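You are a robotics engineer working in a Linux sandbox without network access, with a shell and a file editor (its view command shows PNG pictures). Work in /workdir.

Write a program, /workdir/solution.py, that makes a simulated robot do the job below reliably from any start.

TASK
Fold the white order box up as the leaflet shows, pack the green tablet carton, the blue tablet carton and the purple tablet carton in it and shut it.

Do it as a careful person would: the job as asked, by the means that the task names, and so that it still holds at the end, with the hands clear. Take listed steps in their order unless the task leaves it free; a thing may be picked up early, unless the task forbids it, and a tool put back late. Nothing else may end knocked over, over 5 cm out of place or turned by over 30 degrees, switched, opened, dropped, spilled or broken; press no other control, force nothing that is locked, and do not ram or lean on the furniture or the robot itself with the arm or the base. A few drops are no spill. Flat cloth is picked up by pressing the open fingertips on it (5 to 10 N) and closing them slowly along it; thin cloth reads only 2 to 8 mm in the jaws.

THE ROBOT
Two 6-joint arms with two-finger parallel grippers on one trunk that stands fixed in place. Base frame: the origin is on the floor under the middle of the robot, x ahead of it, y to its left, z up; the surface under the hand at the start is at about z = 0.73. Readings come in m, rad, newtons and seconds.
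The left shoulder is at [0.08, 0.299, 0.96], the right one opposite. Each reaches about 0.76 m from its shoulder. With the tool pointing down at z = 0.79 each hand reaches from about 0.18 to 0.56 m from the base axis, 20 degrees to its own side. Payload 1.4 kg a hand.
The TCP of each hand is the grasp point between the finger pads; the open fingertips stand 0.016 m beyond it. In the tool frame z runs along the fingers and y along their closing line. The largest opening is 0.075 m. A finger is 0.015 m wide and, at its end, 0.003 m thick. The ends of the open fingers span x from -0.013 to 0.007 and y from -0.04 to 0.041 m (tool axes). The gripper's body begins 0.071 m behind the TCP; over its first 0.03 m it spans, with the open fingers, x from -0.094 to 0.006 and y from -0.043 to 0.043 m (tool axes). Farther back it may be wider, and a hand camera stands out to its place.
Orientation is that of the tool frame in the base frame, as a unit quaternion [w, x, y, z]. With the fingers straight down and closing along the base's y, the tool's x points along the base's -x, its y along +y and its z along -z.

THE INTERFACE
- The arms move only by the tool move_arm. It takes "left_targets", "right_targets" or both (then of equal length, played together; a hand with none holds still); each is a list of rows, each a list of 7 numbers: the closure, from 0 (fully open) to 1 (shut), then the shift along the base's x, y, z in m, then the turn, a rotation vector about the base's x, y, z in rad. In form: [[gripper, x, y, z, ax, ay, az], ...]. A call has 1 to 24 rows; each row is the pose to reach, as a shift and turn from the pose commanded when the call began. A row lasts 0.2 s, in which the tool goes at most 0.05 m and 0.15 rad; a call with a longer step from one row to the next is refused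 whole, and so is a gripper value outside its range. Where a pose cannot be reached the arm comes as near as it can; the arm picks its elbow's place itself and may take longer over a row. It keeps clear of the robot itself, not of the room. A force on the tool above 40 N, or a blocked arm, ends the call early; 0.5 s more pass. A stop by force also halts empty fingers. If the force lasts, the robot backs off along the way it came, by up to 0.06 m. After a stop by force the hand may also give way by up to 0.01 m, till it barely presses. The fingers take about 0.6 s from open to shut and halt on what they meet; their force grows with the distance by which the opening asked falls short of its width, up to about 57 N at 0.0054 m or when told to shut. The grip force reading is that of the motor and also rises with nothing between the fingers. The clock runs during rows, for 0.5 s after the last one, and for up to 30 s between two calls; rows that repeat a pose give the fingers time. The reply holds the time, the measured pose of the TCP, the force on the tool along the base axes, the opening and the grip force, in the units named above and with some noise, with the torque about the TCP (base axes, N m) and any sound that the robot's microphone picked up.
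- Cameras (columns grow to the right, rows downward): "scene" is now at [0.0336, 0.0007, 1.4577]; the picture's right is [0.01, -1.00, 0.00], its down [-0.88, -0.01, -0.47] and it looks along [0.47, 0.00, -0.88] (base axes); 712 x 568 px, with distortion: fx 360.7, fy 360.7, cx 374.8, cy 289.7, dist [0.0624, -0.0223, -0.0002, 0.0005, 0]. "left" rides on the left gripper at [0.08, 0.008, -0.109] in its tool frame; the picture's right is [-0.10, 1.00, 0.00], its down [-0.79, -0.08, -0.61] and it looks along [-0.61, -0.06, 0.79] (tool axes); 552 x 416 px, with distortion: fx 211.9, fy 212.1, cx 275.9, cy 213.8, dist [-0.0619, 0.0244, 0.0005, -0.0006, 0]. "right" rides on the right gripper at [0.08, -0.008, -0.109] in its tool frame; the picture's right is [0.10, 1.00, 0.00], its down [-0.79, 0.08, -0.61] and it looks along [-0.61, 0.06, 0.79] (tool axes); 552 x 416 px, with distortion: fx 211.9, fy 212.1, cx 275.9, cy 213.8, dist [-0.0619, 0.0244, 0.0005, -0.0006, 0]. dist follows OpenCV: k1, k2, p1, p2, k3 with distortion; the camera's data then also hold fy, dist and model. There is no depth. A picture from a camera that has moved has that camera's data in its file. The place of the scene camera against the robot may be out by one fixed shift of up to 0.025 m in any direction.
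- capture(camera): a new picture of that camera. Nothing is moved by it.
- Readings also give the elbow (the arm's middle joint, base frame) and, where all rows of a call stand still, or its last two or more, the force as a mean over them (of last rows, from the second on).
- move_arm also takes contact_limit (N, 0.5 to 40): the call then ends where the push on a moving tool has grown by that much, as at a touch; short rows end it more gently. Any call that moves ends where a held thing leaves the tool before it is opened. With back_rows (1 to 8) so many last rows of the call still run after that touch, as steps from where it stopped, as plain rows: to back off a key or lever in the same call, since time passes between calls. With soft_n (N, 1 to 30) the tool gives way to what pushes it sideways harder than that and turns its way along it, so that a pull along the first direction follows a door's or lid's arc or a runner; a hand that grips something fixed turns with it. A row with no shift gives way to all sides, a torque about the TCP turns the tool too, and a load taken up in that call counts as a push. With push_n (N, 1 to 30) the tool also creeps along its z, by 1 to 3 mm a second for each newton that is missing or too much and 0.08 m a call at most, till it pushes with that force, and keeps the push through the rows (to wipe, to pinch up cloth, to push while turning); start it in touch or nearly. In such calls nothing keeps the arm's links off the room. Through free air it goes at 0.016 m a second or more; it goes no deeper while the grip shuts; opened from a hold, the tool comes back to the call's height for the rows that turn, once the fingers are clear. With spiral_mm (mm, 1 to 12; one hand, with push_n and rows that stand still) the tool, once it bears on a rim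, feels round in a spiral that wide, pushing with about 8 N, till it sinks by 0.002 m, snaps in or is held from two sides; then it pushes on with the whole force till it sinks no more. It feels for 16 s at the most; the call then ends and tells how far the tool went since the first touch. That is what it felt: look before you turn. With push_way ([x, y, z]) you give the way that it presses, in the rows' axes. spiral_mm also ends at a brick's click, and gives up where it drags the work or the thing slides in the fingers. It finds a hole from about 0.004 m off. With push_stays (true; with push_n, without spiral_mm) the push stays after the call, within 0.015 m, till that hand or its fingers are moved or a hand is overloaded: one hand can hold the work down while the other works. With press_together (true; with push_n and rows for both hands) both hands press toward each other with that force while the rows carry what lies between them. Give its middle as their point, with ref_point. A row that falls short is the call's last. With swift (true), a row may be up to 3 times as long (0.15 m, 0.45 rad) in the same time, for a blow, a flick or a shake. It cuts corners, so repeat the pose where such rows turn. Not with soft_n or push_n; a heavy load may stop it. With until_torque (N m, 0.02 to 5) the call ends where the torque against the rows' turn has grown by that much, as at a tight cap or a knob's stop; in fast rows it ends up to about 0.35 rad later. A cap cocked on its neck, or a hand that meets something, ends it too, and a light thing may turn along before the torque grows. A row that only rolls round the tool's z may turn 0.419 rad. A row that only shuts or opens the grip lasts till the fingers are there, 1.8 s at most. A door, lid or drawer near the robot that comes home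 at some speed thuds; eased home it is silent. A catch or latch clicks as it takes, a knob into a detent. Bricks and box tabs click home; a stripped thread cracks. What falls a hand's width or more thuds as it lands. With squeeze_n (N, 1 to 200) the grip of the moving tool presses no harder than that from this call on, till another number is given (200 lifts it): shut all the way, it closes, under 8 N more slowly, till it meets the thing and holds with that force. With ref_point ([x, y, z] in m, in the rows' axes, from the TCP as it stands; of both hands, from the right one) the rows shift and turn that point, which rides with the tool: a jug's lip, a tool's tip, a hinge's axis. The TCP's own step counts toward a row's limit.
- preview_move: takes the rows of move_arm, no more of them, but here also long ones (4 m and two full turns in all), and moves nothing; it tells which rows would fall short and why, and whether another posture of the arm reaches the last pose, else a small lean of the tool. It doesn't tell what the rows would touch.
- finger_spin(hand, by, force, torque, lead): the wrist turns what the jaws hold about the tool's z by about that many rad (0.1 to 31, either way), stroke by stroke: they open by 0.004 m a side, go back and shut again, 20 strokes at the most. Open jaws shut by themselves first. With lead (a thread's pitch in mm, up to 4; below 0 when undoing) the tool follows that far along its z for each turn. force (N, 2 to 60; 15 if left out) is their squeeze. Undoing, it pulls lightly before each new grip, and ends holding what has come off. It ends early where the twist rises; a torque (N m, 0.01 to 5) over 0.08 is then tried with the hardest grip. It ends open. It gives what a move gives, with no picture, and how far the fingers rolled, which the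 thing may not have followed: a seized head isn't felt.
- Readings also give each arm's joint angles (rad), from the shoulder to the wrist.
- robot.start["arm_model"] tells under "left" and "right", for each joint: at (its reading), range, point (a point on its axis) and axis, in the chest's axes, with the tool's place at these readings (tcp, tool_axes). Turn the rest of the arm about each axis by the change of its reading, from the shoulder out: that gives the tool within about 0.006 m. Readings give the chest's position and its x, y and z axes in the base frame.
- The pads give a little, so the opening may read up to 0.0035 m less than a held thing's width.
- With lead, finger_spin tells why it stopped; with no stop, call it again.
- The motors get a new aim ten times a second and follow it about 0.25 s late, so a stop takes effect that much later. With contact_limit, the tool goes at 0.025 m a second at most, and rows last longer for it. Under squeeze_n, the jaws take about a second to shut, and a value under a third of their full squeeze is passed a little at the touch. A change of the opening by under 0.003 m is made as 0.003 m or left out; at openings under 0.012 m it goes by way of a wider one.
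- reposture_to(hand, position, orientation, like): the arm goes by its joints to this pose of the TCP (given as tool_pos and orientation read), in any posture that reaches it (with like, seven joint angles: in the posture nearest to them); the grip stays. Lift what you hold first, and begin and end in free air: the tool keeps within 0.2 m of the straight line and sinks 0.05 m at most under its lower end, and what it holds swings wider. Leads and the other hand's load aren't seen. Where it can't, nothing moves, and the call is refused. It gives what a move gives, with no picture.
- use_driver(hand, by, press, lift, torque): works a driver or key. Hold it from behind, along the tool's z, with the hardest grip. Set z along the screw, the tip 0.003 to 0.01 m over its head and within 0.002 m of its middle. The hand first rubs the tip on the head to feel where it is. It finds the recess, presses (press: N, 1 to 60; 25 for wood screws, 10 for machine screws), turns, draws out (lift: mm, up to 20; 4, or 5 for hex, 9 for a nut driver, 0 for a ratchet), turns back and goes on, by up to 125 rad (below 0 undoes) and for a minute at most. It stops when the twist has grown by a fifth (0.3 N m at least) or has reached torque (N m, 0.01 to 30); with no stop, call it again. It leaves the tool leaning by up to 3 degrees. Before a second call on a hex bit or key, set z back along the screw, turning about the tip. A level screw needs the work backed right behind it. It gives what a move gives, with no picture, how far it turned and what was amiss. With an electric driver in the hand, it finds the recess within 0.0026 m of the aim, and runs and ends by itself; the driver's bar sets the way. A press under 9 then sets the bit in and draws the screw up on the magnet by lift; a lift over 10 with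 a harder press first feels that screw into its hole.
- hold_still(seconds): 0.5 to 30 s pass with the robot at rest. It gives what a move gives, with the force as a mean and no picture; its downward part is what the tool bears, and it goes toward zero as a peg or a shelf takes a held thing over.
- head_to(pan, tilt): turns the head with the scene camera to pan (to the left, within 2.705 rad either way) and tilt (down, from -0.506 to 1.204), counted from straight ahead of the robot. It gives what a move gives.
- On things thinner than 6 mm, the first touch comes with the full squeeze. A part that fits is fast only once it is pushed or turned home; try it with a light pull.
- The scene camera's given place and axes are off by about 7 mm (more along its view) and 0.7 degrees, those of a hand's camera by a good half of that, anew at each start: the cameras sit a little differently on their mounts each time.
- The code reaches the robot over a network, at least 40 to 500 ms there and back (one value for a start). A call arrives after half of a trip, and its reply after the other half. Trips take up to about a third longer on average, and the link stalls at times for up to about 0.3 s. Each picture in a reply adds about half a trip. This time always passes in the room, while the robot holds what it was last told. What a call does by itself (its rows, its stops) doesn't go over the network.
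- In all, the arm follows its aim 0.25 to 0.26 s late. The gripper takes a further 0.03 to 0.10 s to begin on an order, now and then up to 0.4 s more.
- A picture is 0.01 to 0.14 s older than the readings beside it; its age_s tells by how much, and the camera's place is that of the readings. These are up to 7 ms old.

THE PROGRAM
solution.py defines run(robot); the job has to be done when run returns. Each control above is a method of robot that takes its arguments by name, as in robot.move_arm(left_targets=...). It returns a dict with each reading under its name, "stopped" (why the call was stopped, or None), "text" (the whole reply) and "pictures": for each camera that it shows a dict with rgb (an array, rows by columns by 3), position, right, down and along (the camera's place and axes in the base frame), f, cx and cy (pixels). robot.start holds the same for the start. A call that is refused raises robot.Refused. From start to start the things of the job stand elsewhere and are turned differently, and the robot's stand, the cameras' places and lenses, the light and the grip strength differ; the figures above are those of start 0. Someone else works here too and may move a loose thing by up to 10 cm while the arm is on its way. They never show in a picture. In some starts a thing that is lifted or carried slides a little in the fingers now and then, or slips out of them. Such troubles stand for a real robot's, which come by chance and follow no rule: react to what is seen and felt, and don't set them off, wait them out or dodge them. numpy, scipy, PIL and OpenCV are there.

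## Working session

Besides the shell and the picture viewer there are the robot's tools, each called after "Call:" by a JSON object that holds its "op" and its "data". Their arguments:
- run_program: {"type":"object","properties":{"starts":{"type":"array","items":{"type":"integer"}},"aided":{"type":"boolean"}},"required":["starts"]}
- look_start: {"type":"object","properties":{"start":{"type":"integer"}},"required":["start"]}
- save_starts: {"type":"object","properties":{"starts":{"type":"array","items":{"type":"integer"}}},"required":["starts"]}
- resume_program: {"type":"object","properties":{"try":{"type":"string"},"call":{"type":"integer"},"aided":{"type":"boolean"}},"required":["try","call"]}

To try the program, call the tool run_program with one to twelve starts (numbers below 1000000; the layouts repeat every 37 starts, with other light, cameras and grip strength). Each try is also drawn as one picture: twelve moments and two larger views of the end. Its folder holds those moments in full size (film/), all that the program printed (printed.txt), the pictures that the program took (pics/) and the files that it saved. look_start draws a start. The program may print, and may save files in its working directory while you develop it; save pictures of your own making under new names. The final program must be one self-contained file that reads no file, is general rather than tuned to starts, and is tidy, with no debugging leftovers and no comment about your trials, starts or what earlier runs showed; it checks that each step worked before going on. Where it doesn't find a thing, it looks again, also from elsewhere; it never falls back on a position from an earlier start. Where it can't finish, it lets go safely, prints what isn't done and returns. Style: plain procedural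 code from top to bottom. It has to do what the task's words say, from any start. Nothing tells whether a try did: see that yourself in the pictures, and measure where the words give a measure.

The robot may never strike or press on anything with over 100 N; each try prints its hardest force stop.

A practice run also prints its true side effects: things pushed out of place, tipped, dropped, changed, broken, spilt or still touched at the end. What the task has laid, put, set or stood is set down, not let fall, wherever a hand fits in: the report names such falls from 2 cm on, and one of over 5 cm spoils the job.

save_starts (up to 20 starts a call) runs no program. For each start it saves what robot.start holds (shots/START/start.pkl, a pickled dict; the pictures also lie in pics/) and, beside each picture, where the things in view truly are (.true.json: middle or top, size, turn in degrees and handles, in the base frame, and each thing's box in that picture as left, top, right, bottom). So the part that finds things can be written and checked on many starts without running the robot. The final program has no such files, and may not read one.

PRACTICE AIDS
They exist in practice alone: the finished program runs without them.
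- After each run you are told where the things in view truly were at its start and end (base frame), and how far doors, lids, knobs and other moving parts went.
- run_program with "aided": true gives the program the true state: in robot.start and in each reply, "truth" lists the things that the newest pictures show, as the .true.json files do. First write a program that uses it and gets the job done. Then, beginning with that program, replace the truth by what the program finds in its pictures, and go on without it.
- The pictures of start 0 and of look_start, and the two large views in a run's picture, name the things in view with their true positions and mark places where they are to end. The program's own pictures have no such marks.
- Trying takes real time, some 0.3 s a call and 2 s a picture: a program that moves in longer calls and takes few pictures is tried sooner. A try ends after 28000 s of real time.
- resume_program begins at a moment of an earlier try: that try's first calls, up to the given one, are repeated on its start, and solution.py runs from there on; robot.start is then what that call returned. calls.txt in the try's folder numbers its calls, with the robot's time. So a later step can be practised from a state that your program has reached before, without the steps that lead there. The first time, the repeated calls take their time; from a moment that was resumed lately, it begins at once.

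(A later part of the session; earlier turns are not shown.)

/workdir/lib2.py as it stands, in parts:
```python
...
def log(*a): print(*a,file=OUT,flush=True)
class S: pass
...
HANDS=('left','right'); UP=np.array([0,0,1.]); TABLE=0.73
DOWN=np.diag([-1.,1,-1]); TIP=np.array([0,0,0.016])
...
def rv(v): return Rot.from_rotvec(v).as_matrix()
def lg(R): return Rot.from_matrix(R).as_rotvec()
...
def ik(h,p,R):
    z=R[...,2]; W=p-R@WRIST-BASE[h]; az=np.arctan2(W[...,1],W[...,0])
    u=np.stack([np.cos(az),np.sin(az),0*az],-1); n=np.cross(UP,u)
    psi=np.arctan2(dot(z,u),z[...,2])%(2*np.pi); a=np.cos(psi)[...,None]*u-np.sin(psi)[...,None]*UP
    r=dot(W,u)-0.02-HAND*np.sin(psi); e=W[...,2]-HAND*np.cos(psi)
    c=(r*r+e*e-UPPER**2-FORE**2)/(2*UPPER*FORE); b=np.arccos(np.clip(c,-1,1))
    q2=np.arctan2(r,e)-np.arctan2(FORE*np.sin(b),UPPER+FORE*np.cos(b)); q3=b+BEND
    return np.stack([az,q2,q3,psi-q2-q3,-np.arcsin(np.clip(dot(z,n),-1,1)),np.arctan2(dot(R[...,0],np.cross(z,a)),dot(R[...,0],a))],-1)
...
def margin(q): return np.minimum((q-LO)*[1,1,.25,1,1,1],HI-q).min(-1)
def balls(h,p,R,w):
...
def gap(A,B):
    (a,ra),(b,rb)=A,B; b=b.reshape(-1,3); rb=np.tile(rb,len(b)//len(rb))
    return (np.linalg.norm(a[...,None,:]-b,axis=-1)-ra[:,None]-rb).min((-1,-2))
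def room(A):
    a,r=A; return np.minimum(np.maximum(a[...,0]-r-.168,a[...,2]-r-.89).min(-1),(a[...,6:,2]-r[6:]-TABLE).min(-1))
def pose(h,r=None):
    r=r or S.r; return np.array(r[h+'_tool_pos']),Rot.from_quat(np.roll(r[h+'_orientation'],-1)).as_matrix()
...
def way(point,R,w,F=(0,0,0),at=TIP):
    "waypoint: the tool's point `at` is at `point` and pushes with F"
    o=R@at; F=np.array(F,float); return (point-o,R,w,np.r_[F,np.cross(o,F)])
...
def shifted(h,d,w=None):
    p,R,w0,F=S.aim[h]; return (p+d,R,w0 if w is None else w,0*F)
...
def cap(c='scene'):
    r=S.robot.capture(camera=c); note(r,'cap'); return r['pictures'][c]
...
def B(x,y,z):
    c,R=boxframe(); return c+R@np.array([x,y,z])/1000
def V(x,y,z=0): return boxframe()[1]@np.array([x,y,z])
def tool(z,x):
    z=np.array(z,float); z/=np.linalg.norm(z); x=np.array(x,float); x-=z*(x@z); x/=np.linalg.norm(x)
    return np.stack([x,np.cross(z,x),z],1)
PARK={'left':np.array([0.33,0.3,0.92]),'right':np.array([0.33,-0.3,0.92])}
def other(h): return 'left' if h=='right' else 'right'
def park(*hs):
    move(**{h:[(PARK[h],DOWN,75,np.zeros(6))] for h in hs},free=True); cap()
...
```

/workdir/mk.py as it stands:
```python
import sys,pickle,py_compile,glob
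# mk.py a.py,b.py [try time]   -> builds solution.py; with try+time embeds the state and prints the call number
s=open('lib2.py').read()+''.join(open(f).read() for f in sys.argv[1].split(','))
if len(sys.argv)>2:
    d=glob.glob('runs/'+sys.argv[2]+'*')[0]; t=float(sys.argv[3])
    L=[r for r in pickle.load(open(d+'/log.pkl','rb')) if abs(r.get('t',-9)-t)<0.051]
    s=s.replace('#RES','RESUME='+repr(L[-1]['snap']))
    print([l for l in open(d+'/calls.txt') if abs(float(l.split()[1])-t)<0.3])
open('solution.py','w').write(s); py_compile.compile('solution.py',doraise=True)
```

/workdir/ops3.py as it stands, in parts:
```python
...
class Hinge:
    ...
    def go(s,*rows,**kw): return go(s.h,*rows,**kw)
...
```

```bash
cd /workdir; for s in 4 13 19; do echo == $s; cut -c1-260 runs/025_start$s/log.txt; done
```

```text
== 4
left side l [0.36 0.1 ] lean -4 f22 z0 0.4 slid 37.2 th38 w55/61 G4 ri-23 rest 13
   stroke d29 ri-27 [th67/64 w58/59 G0 ri-32] rest 30
   stroke d33 ri-32 [th97/91 w45/49 G0 ri-36] [th109 w37/38 G0 ri-36] [th122 w28/30 G0 ri-37] rest 62
inner wall l [0.26 0.01] lean -4 f22 z0 1.9 slid 37.2 th0 w54/61 G0 ri-25 rest 1
inner wall l [0.26 0.01] lean -4 f22 z0 2.3 slid 34.1 th15 w55/61 G5 ri-27 rest 2
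inner wall l [0.27 0.01] lean -4 f22 z0 2.1 slid 42.9 th14 w56/61 G6 ri-19 rest 3
drag 6 [-0.04  0.    0.  ] hand [-34.   2.   1.] box [-29.   2.   0.] F [3.8, 0.9, 5.7]
drag 6 [0.04 0.   0.  ] hand [44.  0. -0.] box [32.  2. -1.] F [-3.5, -1.6, 3.8]
drag 6 [ 0.   -0.04  0.  ] hand [ -2. -36.  -1.] box [  0. -30.   1.] F [3.5, 4.5, 5.3]
drag 6 [0.   0.04 0.  ] hand [-5. 38.  1.] box [-4. 23. -1.] F [-2.6, -3.8, 3.8]
== 13
   STOP 16.6 stopped in row 13 (left hand): the arm was blocked (hand on something outside); the comman []
left side l [0.47 0.01] lean -4 f22 z0 3.5 slid 47.4 th0 w55/61 G0 ri-17 rest 0
   STOP 33.0 stopped in row 13 (left hand): the arm was blocked (hand on something outside); the comman []
left side l [0.46 0.01] lean -4 f22 z0 2.8 slid 41.9 th0 w53/61 G0 ri-20 rest 0
   STOP 49.5 stopped in row 13 (left hand): the arm was blocked (hand on something outside); the comman []
left side l [0.46 0.01] lean -4 f22 z0 3.0 slid 45.0 th0 w54/61 G0 ri-17 rest 0
right lid w r [ 0.27 -0.1 ] lean -4 f22 z0 2.5 slid 26.4 th46 w52/57 G3 ri-35 rest 18
   stroke d40 ri-39 [th71/76 w56/55 G6 ri-42] [th70 w51/47 G8 ri-38] [th61 w42/38 G8 ri-29] [th48 w28/21 G23 ri-25] rest 30
   stroke d42 ri-39 [th108/108 w40/42 G0 ri-42] [th153 w22/22 G0 ri-42] rest 78
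left lid wi r [ 0.46 -0.13] lean -4 f22 z0 0.8 slid 30.9 th0 w52/57 G0 ri-40 rest 0
left lid wi r [ 0.46 -0.13] lean -4 f22 z0 0.6 slid 32.7 th2 w52/57 G0 ri-36 rest 2
left lid wi r [ 0.45 -0.13] lean -4 f22 z0 0.6 slid 26.7 th8 w51/57 G0 ri-39 rest 8
   stroke d39 ri-42 [th6/61 w57/60 G0 ri-48] [th6 w45/47 G0 ri-47] [th6 w38/37 G0 ri-48] [th6 w19/21 G0 ri-47] rest 7
   stroke d39 ri-42 [th6/60 w59/60 G0 ri-47] [th6 w46/48 G0 ri-48] [th6 w35/37 G0 ri-47] [th6 w20/21 G0 ri-47] rest 7
   stroke d39 ri-39 [th7/60 w57/60 G0 ri-43] [th7 w47/47 G0 ri-43] [th7 w39/37 G0 ri-43] [th7 w19/21 G0 ri-43] rest 7
lid flap r [ 0.34 -0.15] lean -4 f22 z0 -0.8 slid 25.3 th48 w53/58 G3 ri-36 rest 19
   stroke d38 ri-36 [th74/71 w56/57 G7 ri-41] [th90 w47/46 G0 ri-39] [th110 w36/36 G0 ri-39] [th151 w20/20 G0 ri-39] rest 77
inner wall l [0.41 0.15] lean -4 f22 z0 -1.0 slid 41.6 th15 w56/61 G7 ri-26 rest 3
inner wall l [0.41 0.15] lean -4 f22 z0 -1.0 slid 38.5 th14 w55/61 G6 ri-29 rest 6
   stroke d26 ri-26 [th6/46 w60/64 G0 ri-33] rest 6
   stroke d26 ri-25 [th6/46 w60/64 G0 ri-33] rest 6
   stroke d26 ri-24 [th6/46 w60/64 G0 ri-32] rest 6
== 19
right lid w r [ 0.28 -0.03] lean -4 f22 z0 0.6 slid 28.8 th2 w52/57 G0 ri-37 rest 2
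right lid w r [ 0.28 -0.03] lean -4 f22 z0 0.9 slid 28.4 th12 w49/57 G0 ri-34 rest 12
   stroke d40 ri-39 [th14/67 w54/58 G0 ri-41] [th14 w45/46 G0 ri-41] [th14 w37/37 G0 ri-41] [th14 w20/21 G0 ri-40] rest 14
   stroke d40 ri-38 [th21/70 w53/57 G0 ri-41] [th21 w45/46 G0 ri-40] [th21 w36/38 G0 ri-40] [th21 w20/21 G0 ri-40] rest 21
   stroke d41 ri-41 [th82/82 w52/54 G0 ri-43] [th95 w44/45 G0 ri-43] [th108 w38/39 G0 ri-43] [th152 w21/22 G0 ri-42] rest 78
left lid wi r [ 0.34 -0.2 ] lean -4 f22 z0 -0.4 slid 27.6 th10 w50/57 G0 ri-38 rest 10
   stroke d39 ri-38 [th8/64 w57/59 G0 ri-41] [th8 w46/47 G0 ri-41] [th8 w38/37 G0 ri-41] [th8 w20/21 G0 ri-41] rest 8
   stroke d39 ri-37 [th8/61 w57/60 G0 ri-40] [th8 w48/47 G0 ri-41] [th8 w35/37 G0 ri-40] [th8 w19/21 G0 ri-41] rest 8
   stroke d39 ri-37 [th8/61 w57/60 G0 ri-40] [th8 w44/47 G0 ri-41] [th8 w37/37 G0 ri-41] [th8 w20/21 G0 ri-41] rest 8
   STOP 151.2  ["right hand out of reach, approached as far as the arm can: row 20 (row 20: the arm would meet the robot's body; short by 0.009 m and 0.07 rad)"]
   STOP 152.0  ["right hand out of reach, approached as far as the arm can: row 1 (row 1: the arm would meet the robot's body; short by 0.022 m and 0.052 rad)"]
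   STOP 152.8  ["right hand out of reach, approached as far as the arm can: row 1 (row 1: the arm would meet the robot's body; short by 0.009 m and 0.035 rad)"]
   STOP 153.5  ["right hand out of reach, approached as far as the arm can: row 1 (row 1: the arm would meet the robot's body; short by 0.005 m and 0.052 rad)"]
   STOP 154.3  ["right hand out of reach, approached as far as the arm can: row 1 (row 1: the arm would meet the robot's body; short by 0.011 m and 0.07 rad)"]
   STOP 155.6  ["right hand out of reach, approached as far as the arm can: row 1 (row 1: the arm would meet the robot's body; short by 0.013 m and 0.07 rad)"]
   STOP 159.7  ["right hand out of reach, approached as far as the arm can: row 1 (row 1: the arm would meet the robot's body; short by 0.005 m and 0.0 rad)"]
lid flap r [ 0.26 -0.13] lean -4 f22 z0 44.9 slid 40.1 th0 w71/58 G0 ri-32 rest 0
   STOP 160.4  ["right hand out of reach, approached as far as the arm can: row 1 (row 1: the arm would meet the robot's body; short by 0.009 m and 0.105 rad)"]
   STOP 161.2  ["right hand out of reach, approached as far as the arm can: row 1 (row 1: the arm would meet the robot's body; short by 0.005 m and 0.105 rad)"]
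   STOP 162.0  ["right hand out of reach, approached as far as the arm can: row 1 (row 1: the arm would meet the robot's body; short by 0.004 m and 0.087 rad)"]
   STOP 162.7  ["right hand out of reach, approached as far as the arm can: row 1 (row 1: the arm would meet the robot's body; short by 0.007 m and 0.087 rad)"]
   STOP 163.5  ["right hand out of reach, approached as far as the arm can: row 1 (row 1: the arm would meet the robot's body; short by 0.005 m and 0.122 rad)"]
   STOP 164.8  ["right hand out of reach, approached as far as the arm can: row 1 (row 1: the arm would meet the robot's body; short by 0.006 m and 0.122 rad)"]
   STOP 167.5  ["right hand out of reach, approached as far as the arm can: row 2 (row 2: the arm would meet the robot's body; short by 0.006 m and 0.017 rad)"]
   STOP 168.2  ["right hand out of reach, approached as far as the arm can: row 1 (row 1: the arm would meet the robot's body; short by 0.017 m and 0.07 rad)"]
lid flap r [ 0.26 -0.13] lean -4 f22 z0 32.8 slid 59.6 th0 w71/58 G0 ri-10 rest 0
   STOP 169.0  ["right hand out of reach, approached as far as the arm can: row 1 (row 1: the arm would meet the robot's body; short by 0.01 m and 0.105 rad)"]
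   STOP 169.8  ["right hand out of reach, approached as far as the arm can: row 1 (row 1: the arm would meet the robot's body; short by 0.005 m and 0.105 rad)"]
   STOP 170.6  ["right hand out of reach, approached as far as the arm can: row 1 (row 1: the arm would meet the robot's body; short by 0.005 m and 0.105 rad)"]
   STOP 171.3  ["right hand out of reach, approached as far as the arm can: row 1 (row 1: the arm would meet the robot's body; short by 0.006 m and 0.07 rad)"]
   STOP 172.1  ["right hand out of reach, approached as far as the arm can: row 1 (row 1: the arm would meet the robot's body; short by 0.005 m and 0.122 rad)"]
   STOP 173.3  ["right hand out of reach, approached as far as the arm can: row 1 (row 1: the arm would meet the robot's body; short by 0.006 m and 0.122 rad)"]
   STOP 176.1  ["right hand out of reach, approached as far as the arm can: row 2 (row 2: the arm would meet the robot's body; short by 0.004 m and 0.017 rad)"]
   STOP 176.8  ["right hand out of reach, approached as far as the arm can: row 1 (row 1: the arm would meet the robot's body; short by 0.02 m and 0.07 rad)"]
lid flap r [ 0.26 -0.13] lean -4 f22 z0 30.4 slid 59.1 th0 w71/58 G0 ri-11 rest 0
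```

```bash
cd /workdir
cat top.py geo.py; python3 - <<'E'
import json,glob,numpy as np
for n in range(37):
    tr={}
    for f in glob.glob(f'shots/{n}/pics/*.true.json'):
        for t in json.load(open(f))['things']: tr[t['name']]=t
    g=lambda k: '(%.2f,%.2f,%4.0f)'%(*tr[k]['centre'][:2],tr[k]['yaw']) if k in tr else '-'
    if n==0: print([k for k in tr if 'order box' not in k])
    print(n,g('white order box'),*[g(c+' tablet carton') for c in('green','blue','purple')],'peg',g('peg board'),[ (k[:7],g(k)) for k in tr if 'leaf' in k])
E
```

```text
from geo import *
import pickle,sys
ims=[]
for i in range(37):
    s=pickle.load(open(f'shots/{i}/start.pkl','rb')); c=s['pictures']['scene']
    im=rectify(c,[0.85,0.55,0.73],[0,-1,0],[-1,0,0],1.1,0.8,0.004).copy()
    d={}
    for cc in ['scene','left','right']:
        for t in json.load(open(f'shots/{i}/pics/000_{cc}.true.json'))['things']: d[t['name']]=t
    px=lambda p:(int((0.55-p[1])/0.004),int((0.85-p[0])/0.004))
    for x in(0.2,0.4,0.6): cv2.line(im,px([x,.55]),px([x,-.55]),(255,255,0),1)
    cv2.line(im,px([0,0]),px([1,0]),(255,255,0),1)
    b=d['white order box'];a=np.radians(b['yaw']);R=np.array([[np.cos(a),-np.sin(a)],[np.sin(a),np.cos(a)]])
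    o=np.array([[-85,-145],[85,-145],[127,-100],[127,100],[112,185],[75,233],[-75,233],[-112,185],[-127,100],[-127,-100]])/1000@R.T+b['centre'][:2]
    cv2.polylines(im,[np.array([px(p) for p in o])],True,(255,0,0),1); cv2.circle(im,px(b['centre']),2,(255,0,0),-1)
    for n,col in(('green',(0,255,0)),('blue',(0,0,255)),('purple',(255,0,255))):
        if n+' tablet carton' in d: cv2.circle(im,px(d[n+' tablet carton']['centre']),7,col,1)
    cv2.putText(im,str(i),(3,18),0,0.6,(255,0,0),2); ims.append(im)
ims+=[ims[0]*0]*5
cv2.imwrite('pics/ov.png',np.vstack([np.hstack(ims[r*7:r*7+7]) for r in range(6)])[:,:,::-1])
import numpy as np, cv2, json
def loadpic(path):
    c=json.load(open(path.replace('.png','.json')))
    c={k:(np.array(v) if isinstance(v,list) else v) for k,v in c.items()}
    c['rgb']=cv2.imread(path)[:,:,::-1].copy(); return c
def project(c,P):
    P=np.asarray(P,float); d=P-c['position']
    z=d@c['along']; x=(d@c['right'])/z; y=(d@c['down'])/z
    k1,k2,p1,p2,k3=c['dist']; r2=x*x+y*y; s=1+k1*r2+k2*r2*r2+k3*r2**3
    u=x*s+2*p1*x*y+p2*(r2+2*x*x); v=y*s+p1*(r2+2*y*y)+2*p2*x*y
    return np.stack([c['f']*u+c['cx'],c['fy']*v+c['cy']],-1)
def rectify(c,o,ex,ey,w,h,res):
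    X,Y=np.meshgrid(np.arange(int(w/res))*res,np.arange(int(h/res))*res)
    P=np.asarray(o)+X[...,None]*np.asarray(ex)+Y[...,None]*np.asarray(ey)
    uv=project(c,P).astype(np.float32)
    return cv2.remap(c['rgb'],uv[...,0],uv[...,1],cv2.INTER_CUBIC)
['green tablet carton', 'blue tablet carton', 'purple tablet carton']
0 (0.43,0.04, 101) (0.51,0.28,-150) (0.34,0.27,  31) (0.34,-0.22, -18) peg - []
1 (0.29,0.07, -67) (0.32,0.28,  88) (0.51,0.28,-146) (0.29,-0.19, 126) peg - []
2 (0.41,0.08, -93) (0.41,0.28, -38) (0.62,0.24, 139) (0.36,-0.15, 128) peg - []
3 (0.36,0.04, -92) (0.30,0.24, -75) (0.57,0.22, -68) (0.48,-0.18,-165) peg - []
4 (0.36,0.01, -93) (0.30,0.26,-142) (0.52,0.19, -15) (0.47,-0.19, 132) peg - []
5 (0.35,0.06, -82) (0.28,0.29,  71) (0.45,0.26, 170) (0.40,-0.17, 154) peg - []
6 (0.36,0.02, -96) (0.34,0.23,  70) (0.45,0.22,-106) (0.40,-0.18,  39) peg - []
7 (0.40,-0.06, -88) (0.27,0.17, 113) (0.43,0.13, 142) (0.37,-0.26, 173) peg - []
8 (0.26,-0.10,-150) (0.37,0.07, -82) (0.52,-0.12, -55) - peg - [('leaflet', '(0.56,-0.41,-147)')]
9 (0.43,-0.03,-105) (0.65,0.10,  33) (0.54,0.14, 168) (0.47,-0.40, -82) peg - []
10 (0.47,-0.09,  96) (0.33,0.16,-123) (0.22,0.18, 126) (0.34,-0.27,-149) peg - []
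11 (0.56,0.17, 148) (0.39,0.27,-175) (0.33,0.00, -98) (0.38,-0.20, -51) peg - []
12 (0.39,0.05,-115) (0.35,0.26,  77) (0.56,0.24, 109) (0.53,-0.20, -86) peg - []
13 (0.38,0.03, 170) (0.35,0.24, 105) (0.49,0.23,-141) (0.52,-0.24, -83) peg - []
14 (0.49,0.01, -69) (0.39,0.19,-170) (0.58,0.23, 163) (0.48,-0.25,  84) peg - []
15 (0.38,-0.13, -22) (0.29,0.14, 137) (0.59,0.12, 101) (0.44,-0.38, -48) peg - []
16 (0.46,-0.09, -69) (0.46,0.13, -17) (0.62,0.13,  54) (0.53,-0.35, 161) peg - []
17 (0.43,0.14, 111) (0.26,0.22,  18) (0.43,0.33,-137) (0.38,-0.16, -89) peg - []
18 (0.41,-0.11, -68) (0.33,0.17,  90) (0.63,0.11,  70) (0.57,-0.28,-159) peg - []
19 (0.45,-0.06, 109) (0.47,0.15, -99) (0.28,0.15, -48) (0.28,-0.29,  58) peg - []
20 (0.46,0.12, -59) (0.42,0.32, -42) (0.72,0.34, 117) (0.47,-0.10, 124) peg - []
21 (0.46,-0.09,-115) (0.35,0.12, 163) (0.62,0.14, 153) (0.48,-0.35,   0) peg - []
22 (0.38,-0.04,-112) (0.27,0.16,  73) (0.56,0.17, 173) (0.35,-0.28, -91) peg - []
23 (0.43,-0.13, 145) (0.38,0.12, 140) (0.67,-0.07, 174) (0.49,-0.42,-158) peg - []
24 (0.46,0.18,-114) (0.32,0.34,  13) (0.56,0.36,-140) (0.40,-0.09, 168) peg - []
25 (0.34,0.02, -93) (0.28,0.21,  51) (0.60,0.25,-107) (0.37,-0.24,  57) peg - []
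26 (0.47,-0.01,-114) (0.61,0.19, 111) (0.52,0.16,-160) (0.55,-0.26, -92) peg - []
27 (0.49,-0.03,-143) (0.36,0.28,  53) (0.50,0.25, 116) (0.40,-0.29,  19) peg - []
28 (0.33,0.00,-106) (0.29,0.26,  -4) (0.60,0.12, -67) (0.49,-0.28,  40) peg - []
29 (0.47,-0.01, -76) (0.59,0.19,   3) (0.32,0.16,-148) (0.38,-0.24,-117) peg - []
30 (0.40,0.02, -57) (0.30,0.20,  34) (0.51,0.24,   2) (0.29,-0.32, 157) peg - []
31 (0.29,-0.08, -86) (0.36,0.11,-167) (0.50,0.18,  75) (0.35,-0.30, 155) peg - []
32 (0.48,-0.01, -72) (0.51,0.23, 117) (0.65,0.28, 102) (0.54,-0.23, -69) peg (0.49,-0.43, -90) []
33 (0.41,0.13,-149) (0.28,0.28,-149) (0.48,0.30,  -9) (0.43,-0.16, -58) peg - []
34 (0.42,-0.10,-119) (0.59,0.17, -47) (0.45,0.16,-174) (0.43,-0.33, -70) peg - []
35 (0.41,-0.02,-125) (0.51,0.24, -92) (0.60,0.26,  15) (0.36,-0.24, 145) peg - []
36 (0.50,0.10, -63) (0.38,0.32,-136) (0.53,0.33, 123) (0.50,-0.14, 154) peg - []
```

```bash
cd /workdir; python3 - <<'E'
import cv2,numpy as np
a=[cv2.imread(f'shots/{i}/pics/000_scene.png') for i in (4,8,20,31)]
cv2.imwrite('pics/v1.png',np.vstack([np.hstack(a[:2]),np.hstack(a[2:])]))
E
```

```text
(no output)
```

View /workdir/pics/v1.png

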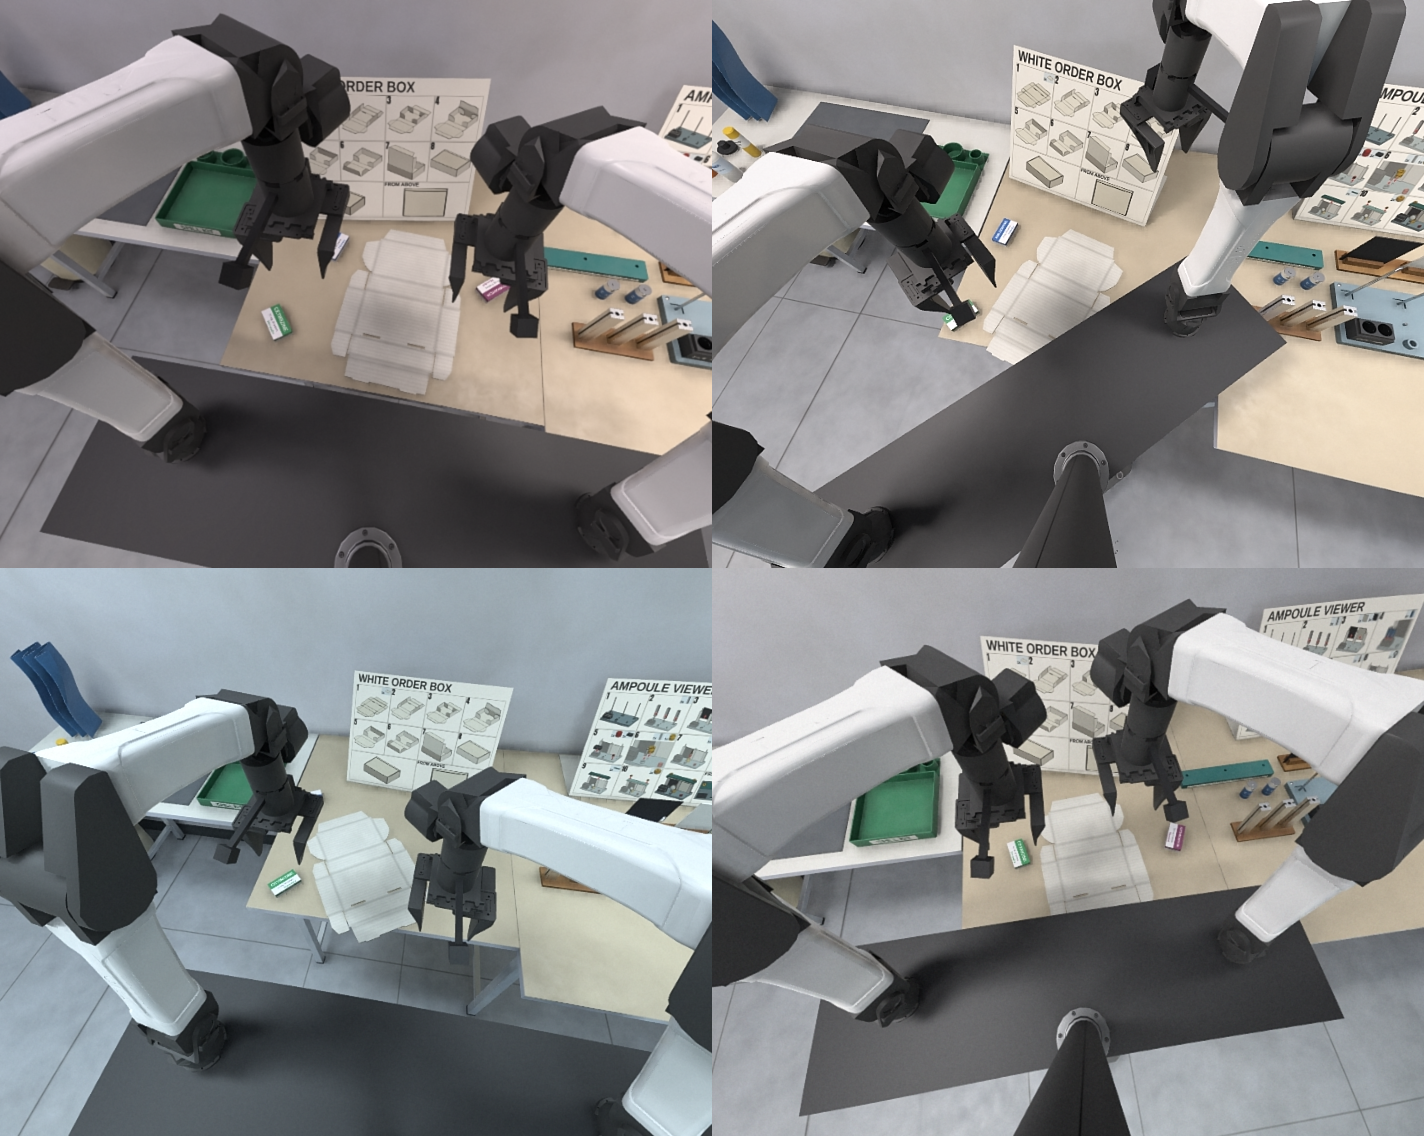

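```bash
cd /workdir
ls runs/*/pics | grep -c png; for d in runs/0*; do n=$(ls $d/pics 2>/dev/null | grep -E 'left|right' | grep -c png); [ $n -gt 2 ] && echo $d $n; done; python3 - <<'E'
import json
print(json.dumps(json.load(open('shots/4/pics/000_scene.true.json'))['things'][:7])[:2500])
E
```

```text
276
runs/003_start7 8
runs/004_start7 12
runs/005_start7 21
runs/006_start7 8
runs/007_start7 6
runs/008_start7 5
runs/009_start7 7
runs/010_start7 4
runs/011_start7 4
runs/012_start7 6
runs/013_start4 4
runs/013_start6 3
runs/014_start4 8
runs/018_start4 8
runs/020_start4 6
runs/021_start10 4
runs/021_start13 4
runs/021_start4 3
[{"name": "white order box", "centre": [0.359, 0.01, 0.731], "size": [0.173, 0.113, 0.003], "yaw": -93.0, "tilt": 0, "foot_top_z": [0.73, 0.733], "box": [353, 289, 442, 354]}, {"name": "green tablet carton", "centre": [0.303, 0.261, 0.738], "size": [0.072, 0.04, 0.017], "yaw": -142.0, "tilt": 0, "foot_top_z": [0.73, 0.747], "box": [261, 304, 293, 342]}, {"name": "white order box inside", "top": [0.361, 0.01, 0.733], "size": [0.146, 0.076], "yaw": -93.0}, {"name": "blue tablet carton", "centre": [0.516, 0.186, 0.738], "size": [0.072, 0.04, 0.017], "yaw": -15.0, "tilt": 0, "foot_top_z": [0.73, 0.747], "box": [330, 232, 349, 263]}, {"name": "purple tablet carton", "centre": [0.472, -0.189, 0.738], "size": [0.072, 0.04, 0.017], "yaw": 132.0, "tilt": 0, "foot_top_z": [0.73, 0.747], "box": [474, 277, 510, 304]}, {"name": "white order box right front ear", "centre": [0.275, -0.093, 0.731], "handles": [[0.255, -0.088, 0.731]], "moves": "turns", "axis": [0.05, 1.0, 0.0], "pivot": [0.3, -0.095, 0.731], "now": -0.0, "shut_open": [90.0, 0.0], "box": [432, 352, 453, 380]}, {"name": "white order box right side", "centre": [0.354, -0.097, 0.731], "moves": "turns",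 "axis": [-1.0, 0.05, 0.0], "pivot": [0.355, -0.076, 0.731], "now": 0.0, "shut_open": [90.0, 0.0], "box": [434, 306, 461, 357]}]
```

```bash
cd /workdir; ls runs/018_start4/pics runs/020_start4/pics runs/021_start13/pics runs/003_start7/pics | grep png | tr '\n' ' '; python3 - <<'E'
import cv2,numpy as np,glob
f=[x for d in('018_start4','020_start4','021_start13','021_start10') for x in sorted(glob.glob(f'runs/{d}/pics/*.png')) if 'scene' not in x and '000_' not in x]
print(f)
a=[cv2.imread(x) for x in f][::2][:6]
cv2.imwrite('pics/v1.png',np.vstack([np.hstack(a[:3]),np.hstack(a[3:6])]))
E
```

```text
000_left.png 000_right.png 000_scene.png 003_scene.png 005_right.png 007_right.png 010_right.png 012_right.png 014_right.png 016_right.png 000_left.png 000_right.png 000_scene.png 002_scene.png 034_right.png 041_scene.png 071_left.png 077_scene.png 099_right.png 111_right.png 117_scene.png 138_left.png 149_left.png 155_scene.png 000_left.png 000_right.png 000_scene.png 002_scene.png 044_right.png 050_scene.png 086_left.png 092_scene.png 126_right.png 132_scene.png 163_left.png 168_scene.png 000_left.png 000_right.png 000_scene.png 002_scene.png 036_right.png 042_scene.png 076_left.png 082_scene.png ['runs/018_start4/pics/034_right.png', 'runs/018_start4/pics/071_left.png', 'runs/018_start4/pics/099_right.png', 'runs/018_start4/pics/111_right.png', 'runs/018_start4/pics/138_left.png', 'runs/018_start4/pics/149_left.png', 'runs/020_start4/pics/044_right.png', 'runs/020_start4/pics/086_left.png', 'runs/020_start4/pics/126_right.png', 'runs/020_start4/pics/163_left.png', 'runs/021_start13/pics/036_right.png', 'runs/021_start13/pics/076_left.png', 'runs/021_start10/pics/031_right.png', 'runs/021_start10/pics/065_right.png']
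```

View /workdir/pics/v1.png

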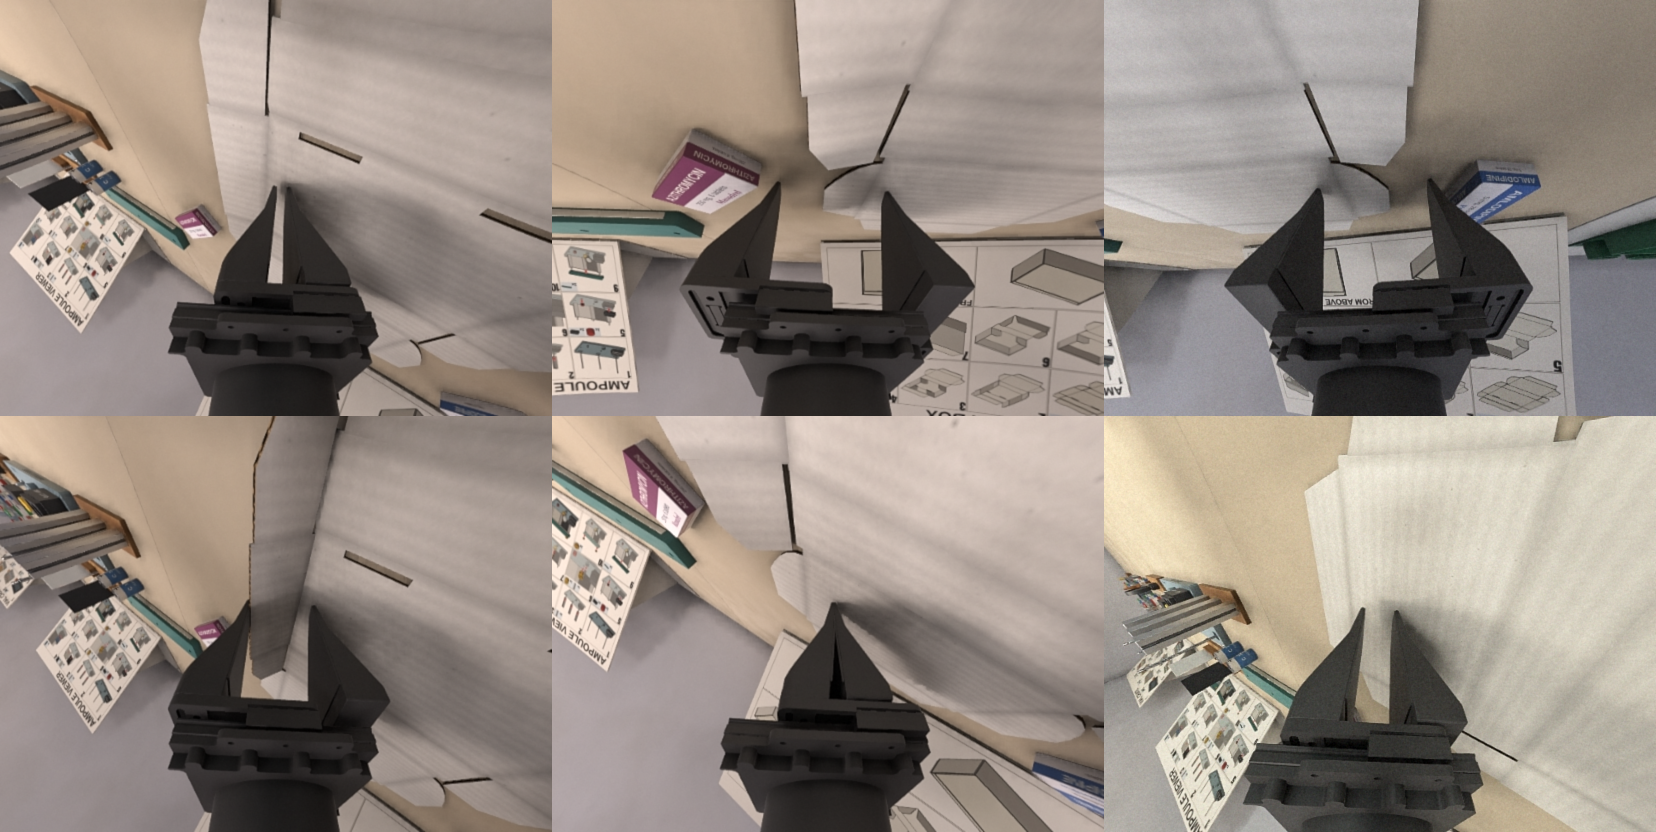

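```bash
cd /workdir; cat > e10.py <<'E'
def bp(): b=S.truth['box']; return np.array([*b['centre'][:2],b['yaw']])
def twist(h,at,along,f):
    y=V(*along); best=None
    for sg in(1,-1):
        R=tool(-UP,sg*np.cross(UP,y)); p=B(*at,3)
        m=min(margin(ik(h,*way(p,rv([0,0,a])@R,75)[:2])) for a in(-.5,0,.5))+min(0,room(balls(h,*way(p,R,75)[:2],75)))*20
        if best is None or m>best[0]: best=(m,R)
    m,R=best
    if m<.05: log('skip',at); return
    go(h,way(p+.06*UP,R,75),free=True); go(h,way(p+.012*UP,R,75),free=True); go(h,way(p,R,75),way(p,R,75,-18*UP),step=.005)
    q,R2=pose(h); t=lg(R2@R.T); R=rv(R[:,0]*(t@R[:,0]))@R; log('level',np.degrees(t@R[:,0]).round(1),'z',round((q+R2@TIP-p)[2]*1000,1))
    for a in(.45,0):
        b0=bp(); r0=pose(h)[1]; w=way(p,rv([0,0,a])@R,75,-f*UP); go(h,w,astep=.1)
        log('twist',h,at,f,'hand',np.degrees(lg(pose(h)[1]@r0.T)[2]).round(),'box',((bp()-b0)*[1000,1000,1]).round(),'T',S.r[h+'_ft_torque'])
    go(h,way(p,R,75)); go(h,shifted(h,.06*UP))
def main():
    park('left','right'); rng=np.random.default_rng(1); c=B(0,40,0)
    for h in HANDS:
        n=0; sg=1 if h=='left' else -1
        while n<12:
            p=np.array([c[0]+rng.uniform(-.08,.12),c[1]+sg*rng.uniform(-.05,.17),TABLE+rng.uniform(.04,.14)]); a=rng.uniform(0,6.28)
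            R=rv(np.array([np.cos(a),np.sin(a),0])*rng.uniform(0,.55))@rv([0,0,rng.uniform(-1.8,1.8)])@DOWN; w=way(p,R,75)
            if margin(ik(h,*w[:2]))<.12 or room(balls(h,*w[:2],75))<.02 or gap(balls(h,*w[:2],75),balls(other(h),*pose(other(h)),75))<.08: continue
            mid=[(S.aim[h][0]*(1-k)+w[0]*k,rv(lg(R@S.aim[h][1].T)*k)@S.aim[h][1]) for k in np.linspace(0,1,12)]
            if min(min(margin(ik(h,*m)),room(balls(h,*m,75))*5) for m in mid)<.03: continue
            go(h,w,free=True,step=.04,astep=.14); cap(h); n+=1
        go(h,way(PARK[h]-.016*UP,DOWN,75),free=True)
    cap()
    twist('left',(0,0),(1,0),12); twist('left',(0,77),(1,0),12); twist('left',(-107,0),(0,1),12); twist('left',(0,0),(1,0),6); park('left')
    twist('right',(0,0),(1,0),12); twist('right',(107,0),(0,1),8); park('right')
E
python3 mk.py e10.py && python3 mock.py 4 && python3 mock.py 6 && python3 mock.py 13
```

```text
mock ok 71 calls 153 s
mock ok 71 calls 154 s
mock ok 64 calls 142 s
```

Call:
{"op": "run_program", "data": {"starts": [4,6,13], "aided": true}}

```text
start 4: the program ran to its end; ended at 151 s after 99 calls; force stops 0; side effects: none; picture: runs/026_start4/film.png
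truly, at the start (base frame, m): white order box middle [0.359, 0.01, 0.731], turned -93.0 degrees; green tablet carton middle [0.303, 0.261, 0.738], turned -142.0 degrees; white order box inside top [0.361, 0.01, 0.733], turned -93.0 degrees; blue tablet carton middle [0.516, 0.186, 0.738], turned -15.0 degrees; purple tablet carton middle [0.472, -0.189, 0.738], turned 132.0 degrees; white order box right front ear middle [0.275, -0.093, 0.731], turned to -0.0 degrees (shut 90.0, open 0.0); white order box right side middle [0.354, -0.097, 0.731], turned to 0.0 degrees (shut 90.0, open 0.0); white order box right back ear middle [0.43, -0.1, 0.731], turned to 0.0 degrees (shut 90.0, open 0.0); white order box front wall middle [0.282, 0.014, 0.731], turned to -0.0 degrees (shut 90.0, open 0.0); white order box wall top middle [0.258, 0.015, 0.731], turned to -0.0 degrees (shut 90.0, open 0.0); white order box inner wall middle [0.234, 0.016, 0.731], turned to 0.0 degrees (shut 90.0, open 0.0); white order box back wall middle [0.436, 0.006, 0.731], turned to -0.0 degrees (shut 90.0, open 0.0); white order box left front ear middle [0.286, 0.121, 0.731], turned to -0.0 degrees (shut 90.0, open 0.0); white order box left side middle [0.364, 0.117, 0.731], turned to 0.0 degrees (shut 90.0, open 0.0); white order box right lid wing middle [0.506, -0.094, 0.731], turned to 0.0 degrees (shut 90.0, open 0.0); white order box lid middle [0.508, 0.003, 0.731], turned to -0.0 degrees (shut 90.0, open 0.0)
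truly, at the end (base frame, m): white order box middle [0.391, 0.005, 0.731], turned -89.0 degrees; green tablet carton middle [0.303, 0.261, 0.738], turned -142.0 degrees; white order box inside top [0.392, 0.005, 0.733], turned -89.0 degrees; blue tablet carton middle [0.516, 0.186, 0.738], turned -15.0 degrees; purple tablet carton middle [0.472, -0.189, 0.738], turned 132.0 degrees; grooved post middle [0.393, -0.374, 0.794], turned -90.0 degrees; grooved post middle [0.393, -0.43, 0.794], turned -90.0 degrees; grooved post middle [0.393, -0.486, 0.794], turned -90.0 degrees; peg board middle [0.393, -0.43, 0.744], turned -90.0 degrees; battery middle [0.503, -0.423, 0.755], turned -90.0 degrees; white order box right front ear middle [0.313, -0.104, 0.732], turned to 0.2 degrees (shut 90.0, open 0.0); white order box left front ear middle [0.31, 0.11, 0.732], turned to 0.2 degrees (shut 90.0, open 0.0); white order box left side middle [0.389, 0.112, 0.732], turned to 0.2 degrees (shut 90.0, open 0.0); white order box right side middle [0.392, -0.103, 0.732], turned to 0.0 degrees (shut 90.0, open 0.0); battery middle [0.503, -0.485, 0.755], turned -90.0 degrees; white order box left back ear middle [0.466, 0.113, 0.732], turned to 0.1 degrees (shut 90.0, open 0.0)
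truly, parts that move: white order box right front ear turns from 90 (shut) to 0 (open) degrees: -0 at the start, -0 to 0.2 on the way, 0.2 at the end; white order box right side turns from 90 (shut) to 0 (open) degrees: 0 at the start, -0.1 to 0.1 on the way, 0 at the end; white order box right back ear turns from 90 (shut) to 0 (open) degrees: 0 at the start, 0 to 0.1 on the way, 0.1 at the end; white order box front wall turns from 90 (shut) to 0 (open) degrees: -0 at the start, -0 to 0.1 on the way, 0.1 at the end; white order box wall top turns from 90 (shut) to 0 (open) degrees: -0 at the start, -0 to -0 on the way, -0 at the end; white order box inner wall turns from 90 (shut) to 0 (open) degrees: 0 at the start, 0 to 0 on the way, -0 at the end; white order box back wall turns from 90 (shut) to 0 (open) degrees: -0 at the start, -0 to 0.2 on the way, 0 at the end; white order box left front ear turns from 90 (shut) to 0 (open) degrees: -0 at the start, -0 to 0.2 on the way, 0.2 at the end

start 6: the program ran to its end; ended at 199 s after 100 calls; force stops 0; side effects: none; picture: runs/026_start6/film.png
truly, at the start (base frame, m): white order box middle [0.363, 0.019, 0.731], turned -96.0 degrees; green tablet carton middle [0.338, 0.226, 0.738], turned 70.0 degrees; white order box inside top [0.364, 0.019, 0.733], turned -96.0 degrees; blue tablet carton middle [0.451, 0.222, 0.738], turned -106.0 degrees; purple tablet carton middle [0.403, -0.184, 0.738], turned 39.0 degrees; white order box right side middle [0.352, -0.088, 0.731], turned to 0.0 degrees (shut 90.0, open 0.0); white order box right front ear middle [0.274, -0.08, 0.731], turned to -0.0 degrees (shut 90.0, open 0.0); white order box right back ear middle [0.429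, -0.095, 0.731], turned to 0.0 degrees (shut 90.0, open 0.0); white order box front wall middle [0.286, 0.026, 0.731], turned to -0.0 degrees (shut 90.0, open 0.0); white order box left front ear middle [0.295, 0.133, 0.731], turned to -0.0 degrees (shut 90.0, open 0.0); white order box wall top middle [0.262, 0.029, 0.731], turned to -0.0 degrees (shut 90.0, open 0.0); white order box inner wall middle [0.239, 0.031, 0.731], turned to 0.0 degrees (shut 90.0, open 0.0); white order box left side middle [0.373, 0.125, 0.731], turned to 0.0 degrees (shut 90.0, open 0.0); white order box back wall middle [0.44, 0.011, 0.731], turned to -0.0 degrees (shut 90.0, open 0.0); white order box right lid wing middle [0.504, -0.092, 0.731], turned to 0.0 degrees (shut 90.0, open 0.0); grooved post middle [0.393, -0.374, 0.794], turned -90.0 degrees
truly, at the end (base frame, m): white order box middle [0.353, 0.018, 0.731], turned -99.0 degrees; green tablet carton middle [0.338, 0.226, 0.738], turned 70.0 degrees; white order box inside top [0.354, 0.018, 0.733], turned -99.0 degrees; blue tablet carton middle [0.451, 0.222, 0.738], turned -106.0 degrees; purple tablet carton middle [0.403, -0.184, 0.738], turned 39.0 degrees; grooved post middle [0.393, -0.374, 0.794], turned -90.0 degrees; grooved post middle [0.393, -0.43, 0.794], turned -90.0 degrees; grooved post middle [0.393, -0.486, 0.794], turned -90.0 degrees; peg board middle [0.393, -0.43, 0.744], turned -90.0 degrees; white order box left front ear middle [0.291, 0.136, 0.732], turned to 0.0 degrees (shut 90.0, open 0.0); white order box left side middle [0.369, 0.124, 0.732], turned to 0.2 degrees (shut 90.0, open 0.0); battery middle [0.503, -0.423, 0.755], turned -90.0 degrees; white order box right side middle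 [0.336, -0.088, 0.732], turned to 0.0 degrees (shut 90.0, open 0.0); white order box right back ear middle [0.412, -0.099, 0.732], turned to 0.3 degrees (shut 90.0, open 0.0); white order box left back ear middle [0.444, 0.112, 0.732], turned to 0.4 degrees (shut 90.0, open 0.0); white order box right front ear middle [0.258, -0.076, 0.732], turned to 0.1 degrees (shut 90.0, open 0.0)
truly, parts that move: white order box right side turns from 90 (shut) to 0 (open) degrees: 0 at the start, -0.1 to 0.1 on the way, 0 at the end; white order box right front ear turns from 90 (shut) to 0 (open) degrees: -0 at the start, -0 to 0.1 on the way, 0.1 at the end; white order box right back ear turns from 90 (shut) to 0 (open) degrees: 0 at the start, 0 to 0.3 on the way, 0.3 at the end; white order box front wall turns from 90 (shut) to 0 (open) degrees: -0 at the start, -0 to 0.1 on the way, 0.1 at the end; white order box left front ear turns from 90 (shut) to 0 (open) degrees: -0 at the start, -0 to -0 on the way, 0 at the end; white order box wall top turns from 90 (shut) to 0 (open) degrees: -0 at the start, -0 to -0 on the way, -0 at the end; white order box inner wall turns from 90 (shut) to 0 (open) degrees: 0 at the start, 0 to 0 on the way, -0 at the end; white order box left side turns from 90 (shut) to 0 (open) degrees: 0 at the start, -0.1 to 0.2 on the way, 0.2 at the end

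start 13: the program ran to its end; ended at 140 s after 92 calls; force stops 0; side effects: none; picture: runs/026_start13/film.png
truly, at the start (base frame, m): white order box middle [0.382, 0.03, 0.731], turned 170.0 degrees; green tablet carton middle [0.351, 0.243, 0.738], turned 105.0 degrees; white order box inside top [0.381, 0.028, 0.733], turned 170.0 degrees; blue tablet carton middle [0.487, 0.234, 0.738], turned -141.0 degrees; purple tablet carton middle [0.524, -0.239, 0.738], turned -83.0 degrees; white order box lid middle [0.356, -0.117, 0.731], turned to -0.0 degrees (shut 90.0, open 0.0); white order box inner wall middle [0.403, 0.152, 0.731], turned to 0.0 degrees (shut 90.0, open 0.0); white order box right lid wing middle [0.26, -0.103, 0.731], turned to 0.0 degrees (shut 90.0, open 0.0); white order box wall top middle [0.399, 0.129, 0.731], turned to -0.0 degrees (shut 90.0, open 0.0); white order box front wall middle [0.395, 0.106, 0.731], turned to -0.0 degrees (shut 90.0, open 0.0); white order box lid flap middle [0.344, -0.184, 0.731], turned to 0.0 degrees (shut 90.0, open 0.0); white order box right front ear middle [0.29, 0.126, 0.731], turned to -0.0 degrees (shut 90.0, open 0.0); white order box back wall middle [0.368, -0.046, 0.731], turned to -0.0 degrees (shut 90.0, open 0.0); white order box right back ear middle [0.263, -0.027, 0.731], turned to 0.0 degrees (shut 90.0, open 0.0); white order box left lid wing middle [0.451, -0.136, 0.731], turned to 0.0 degrees (shut 90.0, open 0.0); white order box right side middle [0.276, 0.048, 0.731], turned to 0.0 degrees (shut 90.0, open 0.0)
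truly, at the end (base frame, m): white order box middle [0.375, 0.028, 0.731], turned 162.0 degrees; green tablet carton middle [0.351, 0.243, 0.738], turned 105.0 degrees; white order box inside top [0.375, 0.027, 0.733], turned 162.0 degrees; blue tablet carton middle [0.487, 0.234, 0.738], turned -141.0 degrees; purple tablet carton middle [0.524, -0.239, 0.738], turned -83.0 degrees; grooved post middle [0.393, -0.424, 0.794], turned -90.0 degrees; white order box lid flap middle [0.309, -0.178, 0.732], turned to -0.0 degrees (shut 90.0, open 0.0); grooved post middle [0.393, -0.48, 0.794], turned -90.0 degrees; white order box right front ear middle [0.298, 0.136, 0.732], turned to 0.1 degrees (shut 90.0, open 0.0); white order box left lid wing middle [0.421, -0.146, 0.732], turned to 0.1 degrees (shut 90.0, open 0.0); white order box inner wall middle [0.414, 0.147, 0.732], turned to -0.0 degrees (shut 90.0, open 0.0); white order box lid middle [0.329, -0.114, 0.732], turned to -0.0 degrees (shut 90.0, open 0.0); peg board middle [0.393, -0.48, 0.744], turned -90.0 degrees; white order box wall top middle [0.406, 0.124, 0.732], turned to -0.0 degrees (shut 90.0, open 0.0); grooved post middle [0.393, -0.536, 0.794], turned -90.0 degrees; white order box front wall middle [0.399, 0.102, 0.732], turned to 0.1 degrees (shut 90.0, open 0.0)
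truly, parts that move: white order box lid turns from 90 (shut) to 0 (open) degrees: -0 at the start, -0.1 to 0.2 on the way, -0 at the end; white order box inner wall turns from 90 (shut) to 0 (open) degrees: 0 at the start, 0 to 0 on the way, -0 at the end; white order box right lid wing turns from 90 (shut) to 0 (open) degrees: 0 at the start, 0 to 0 on the way, 0 at the end; white order box wall top turns from 90 (shut) to 0 (open) degrees: -0 at the start, -0 to -0 on the way, -0 at the end; white order box front wall turns from 90 (shut) to 0 (open) degrees: -0 at the start, -0 to 0.1 on the way, 0.1 at the end; white order box lid flap turns from 90 (shut) to 0 (open) degrees: 0 at the start, 0 to 0 on the way, -0 at the end; white order box right front ear turns from 90 (shut) to 0 (open) degrees: -0 at the start, -0 to 0.1 on the way, 0.1 at the end; white order box back wall turns from 90 (shut) to 0 (open) degrees: -0 at the start, -0 to 0.1 on the way, 0 at the end
```

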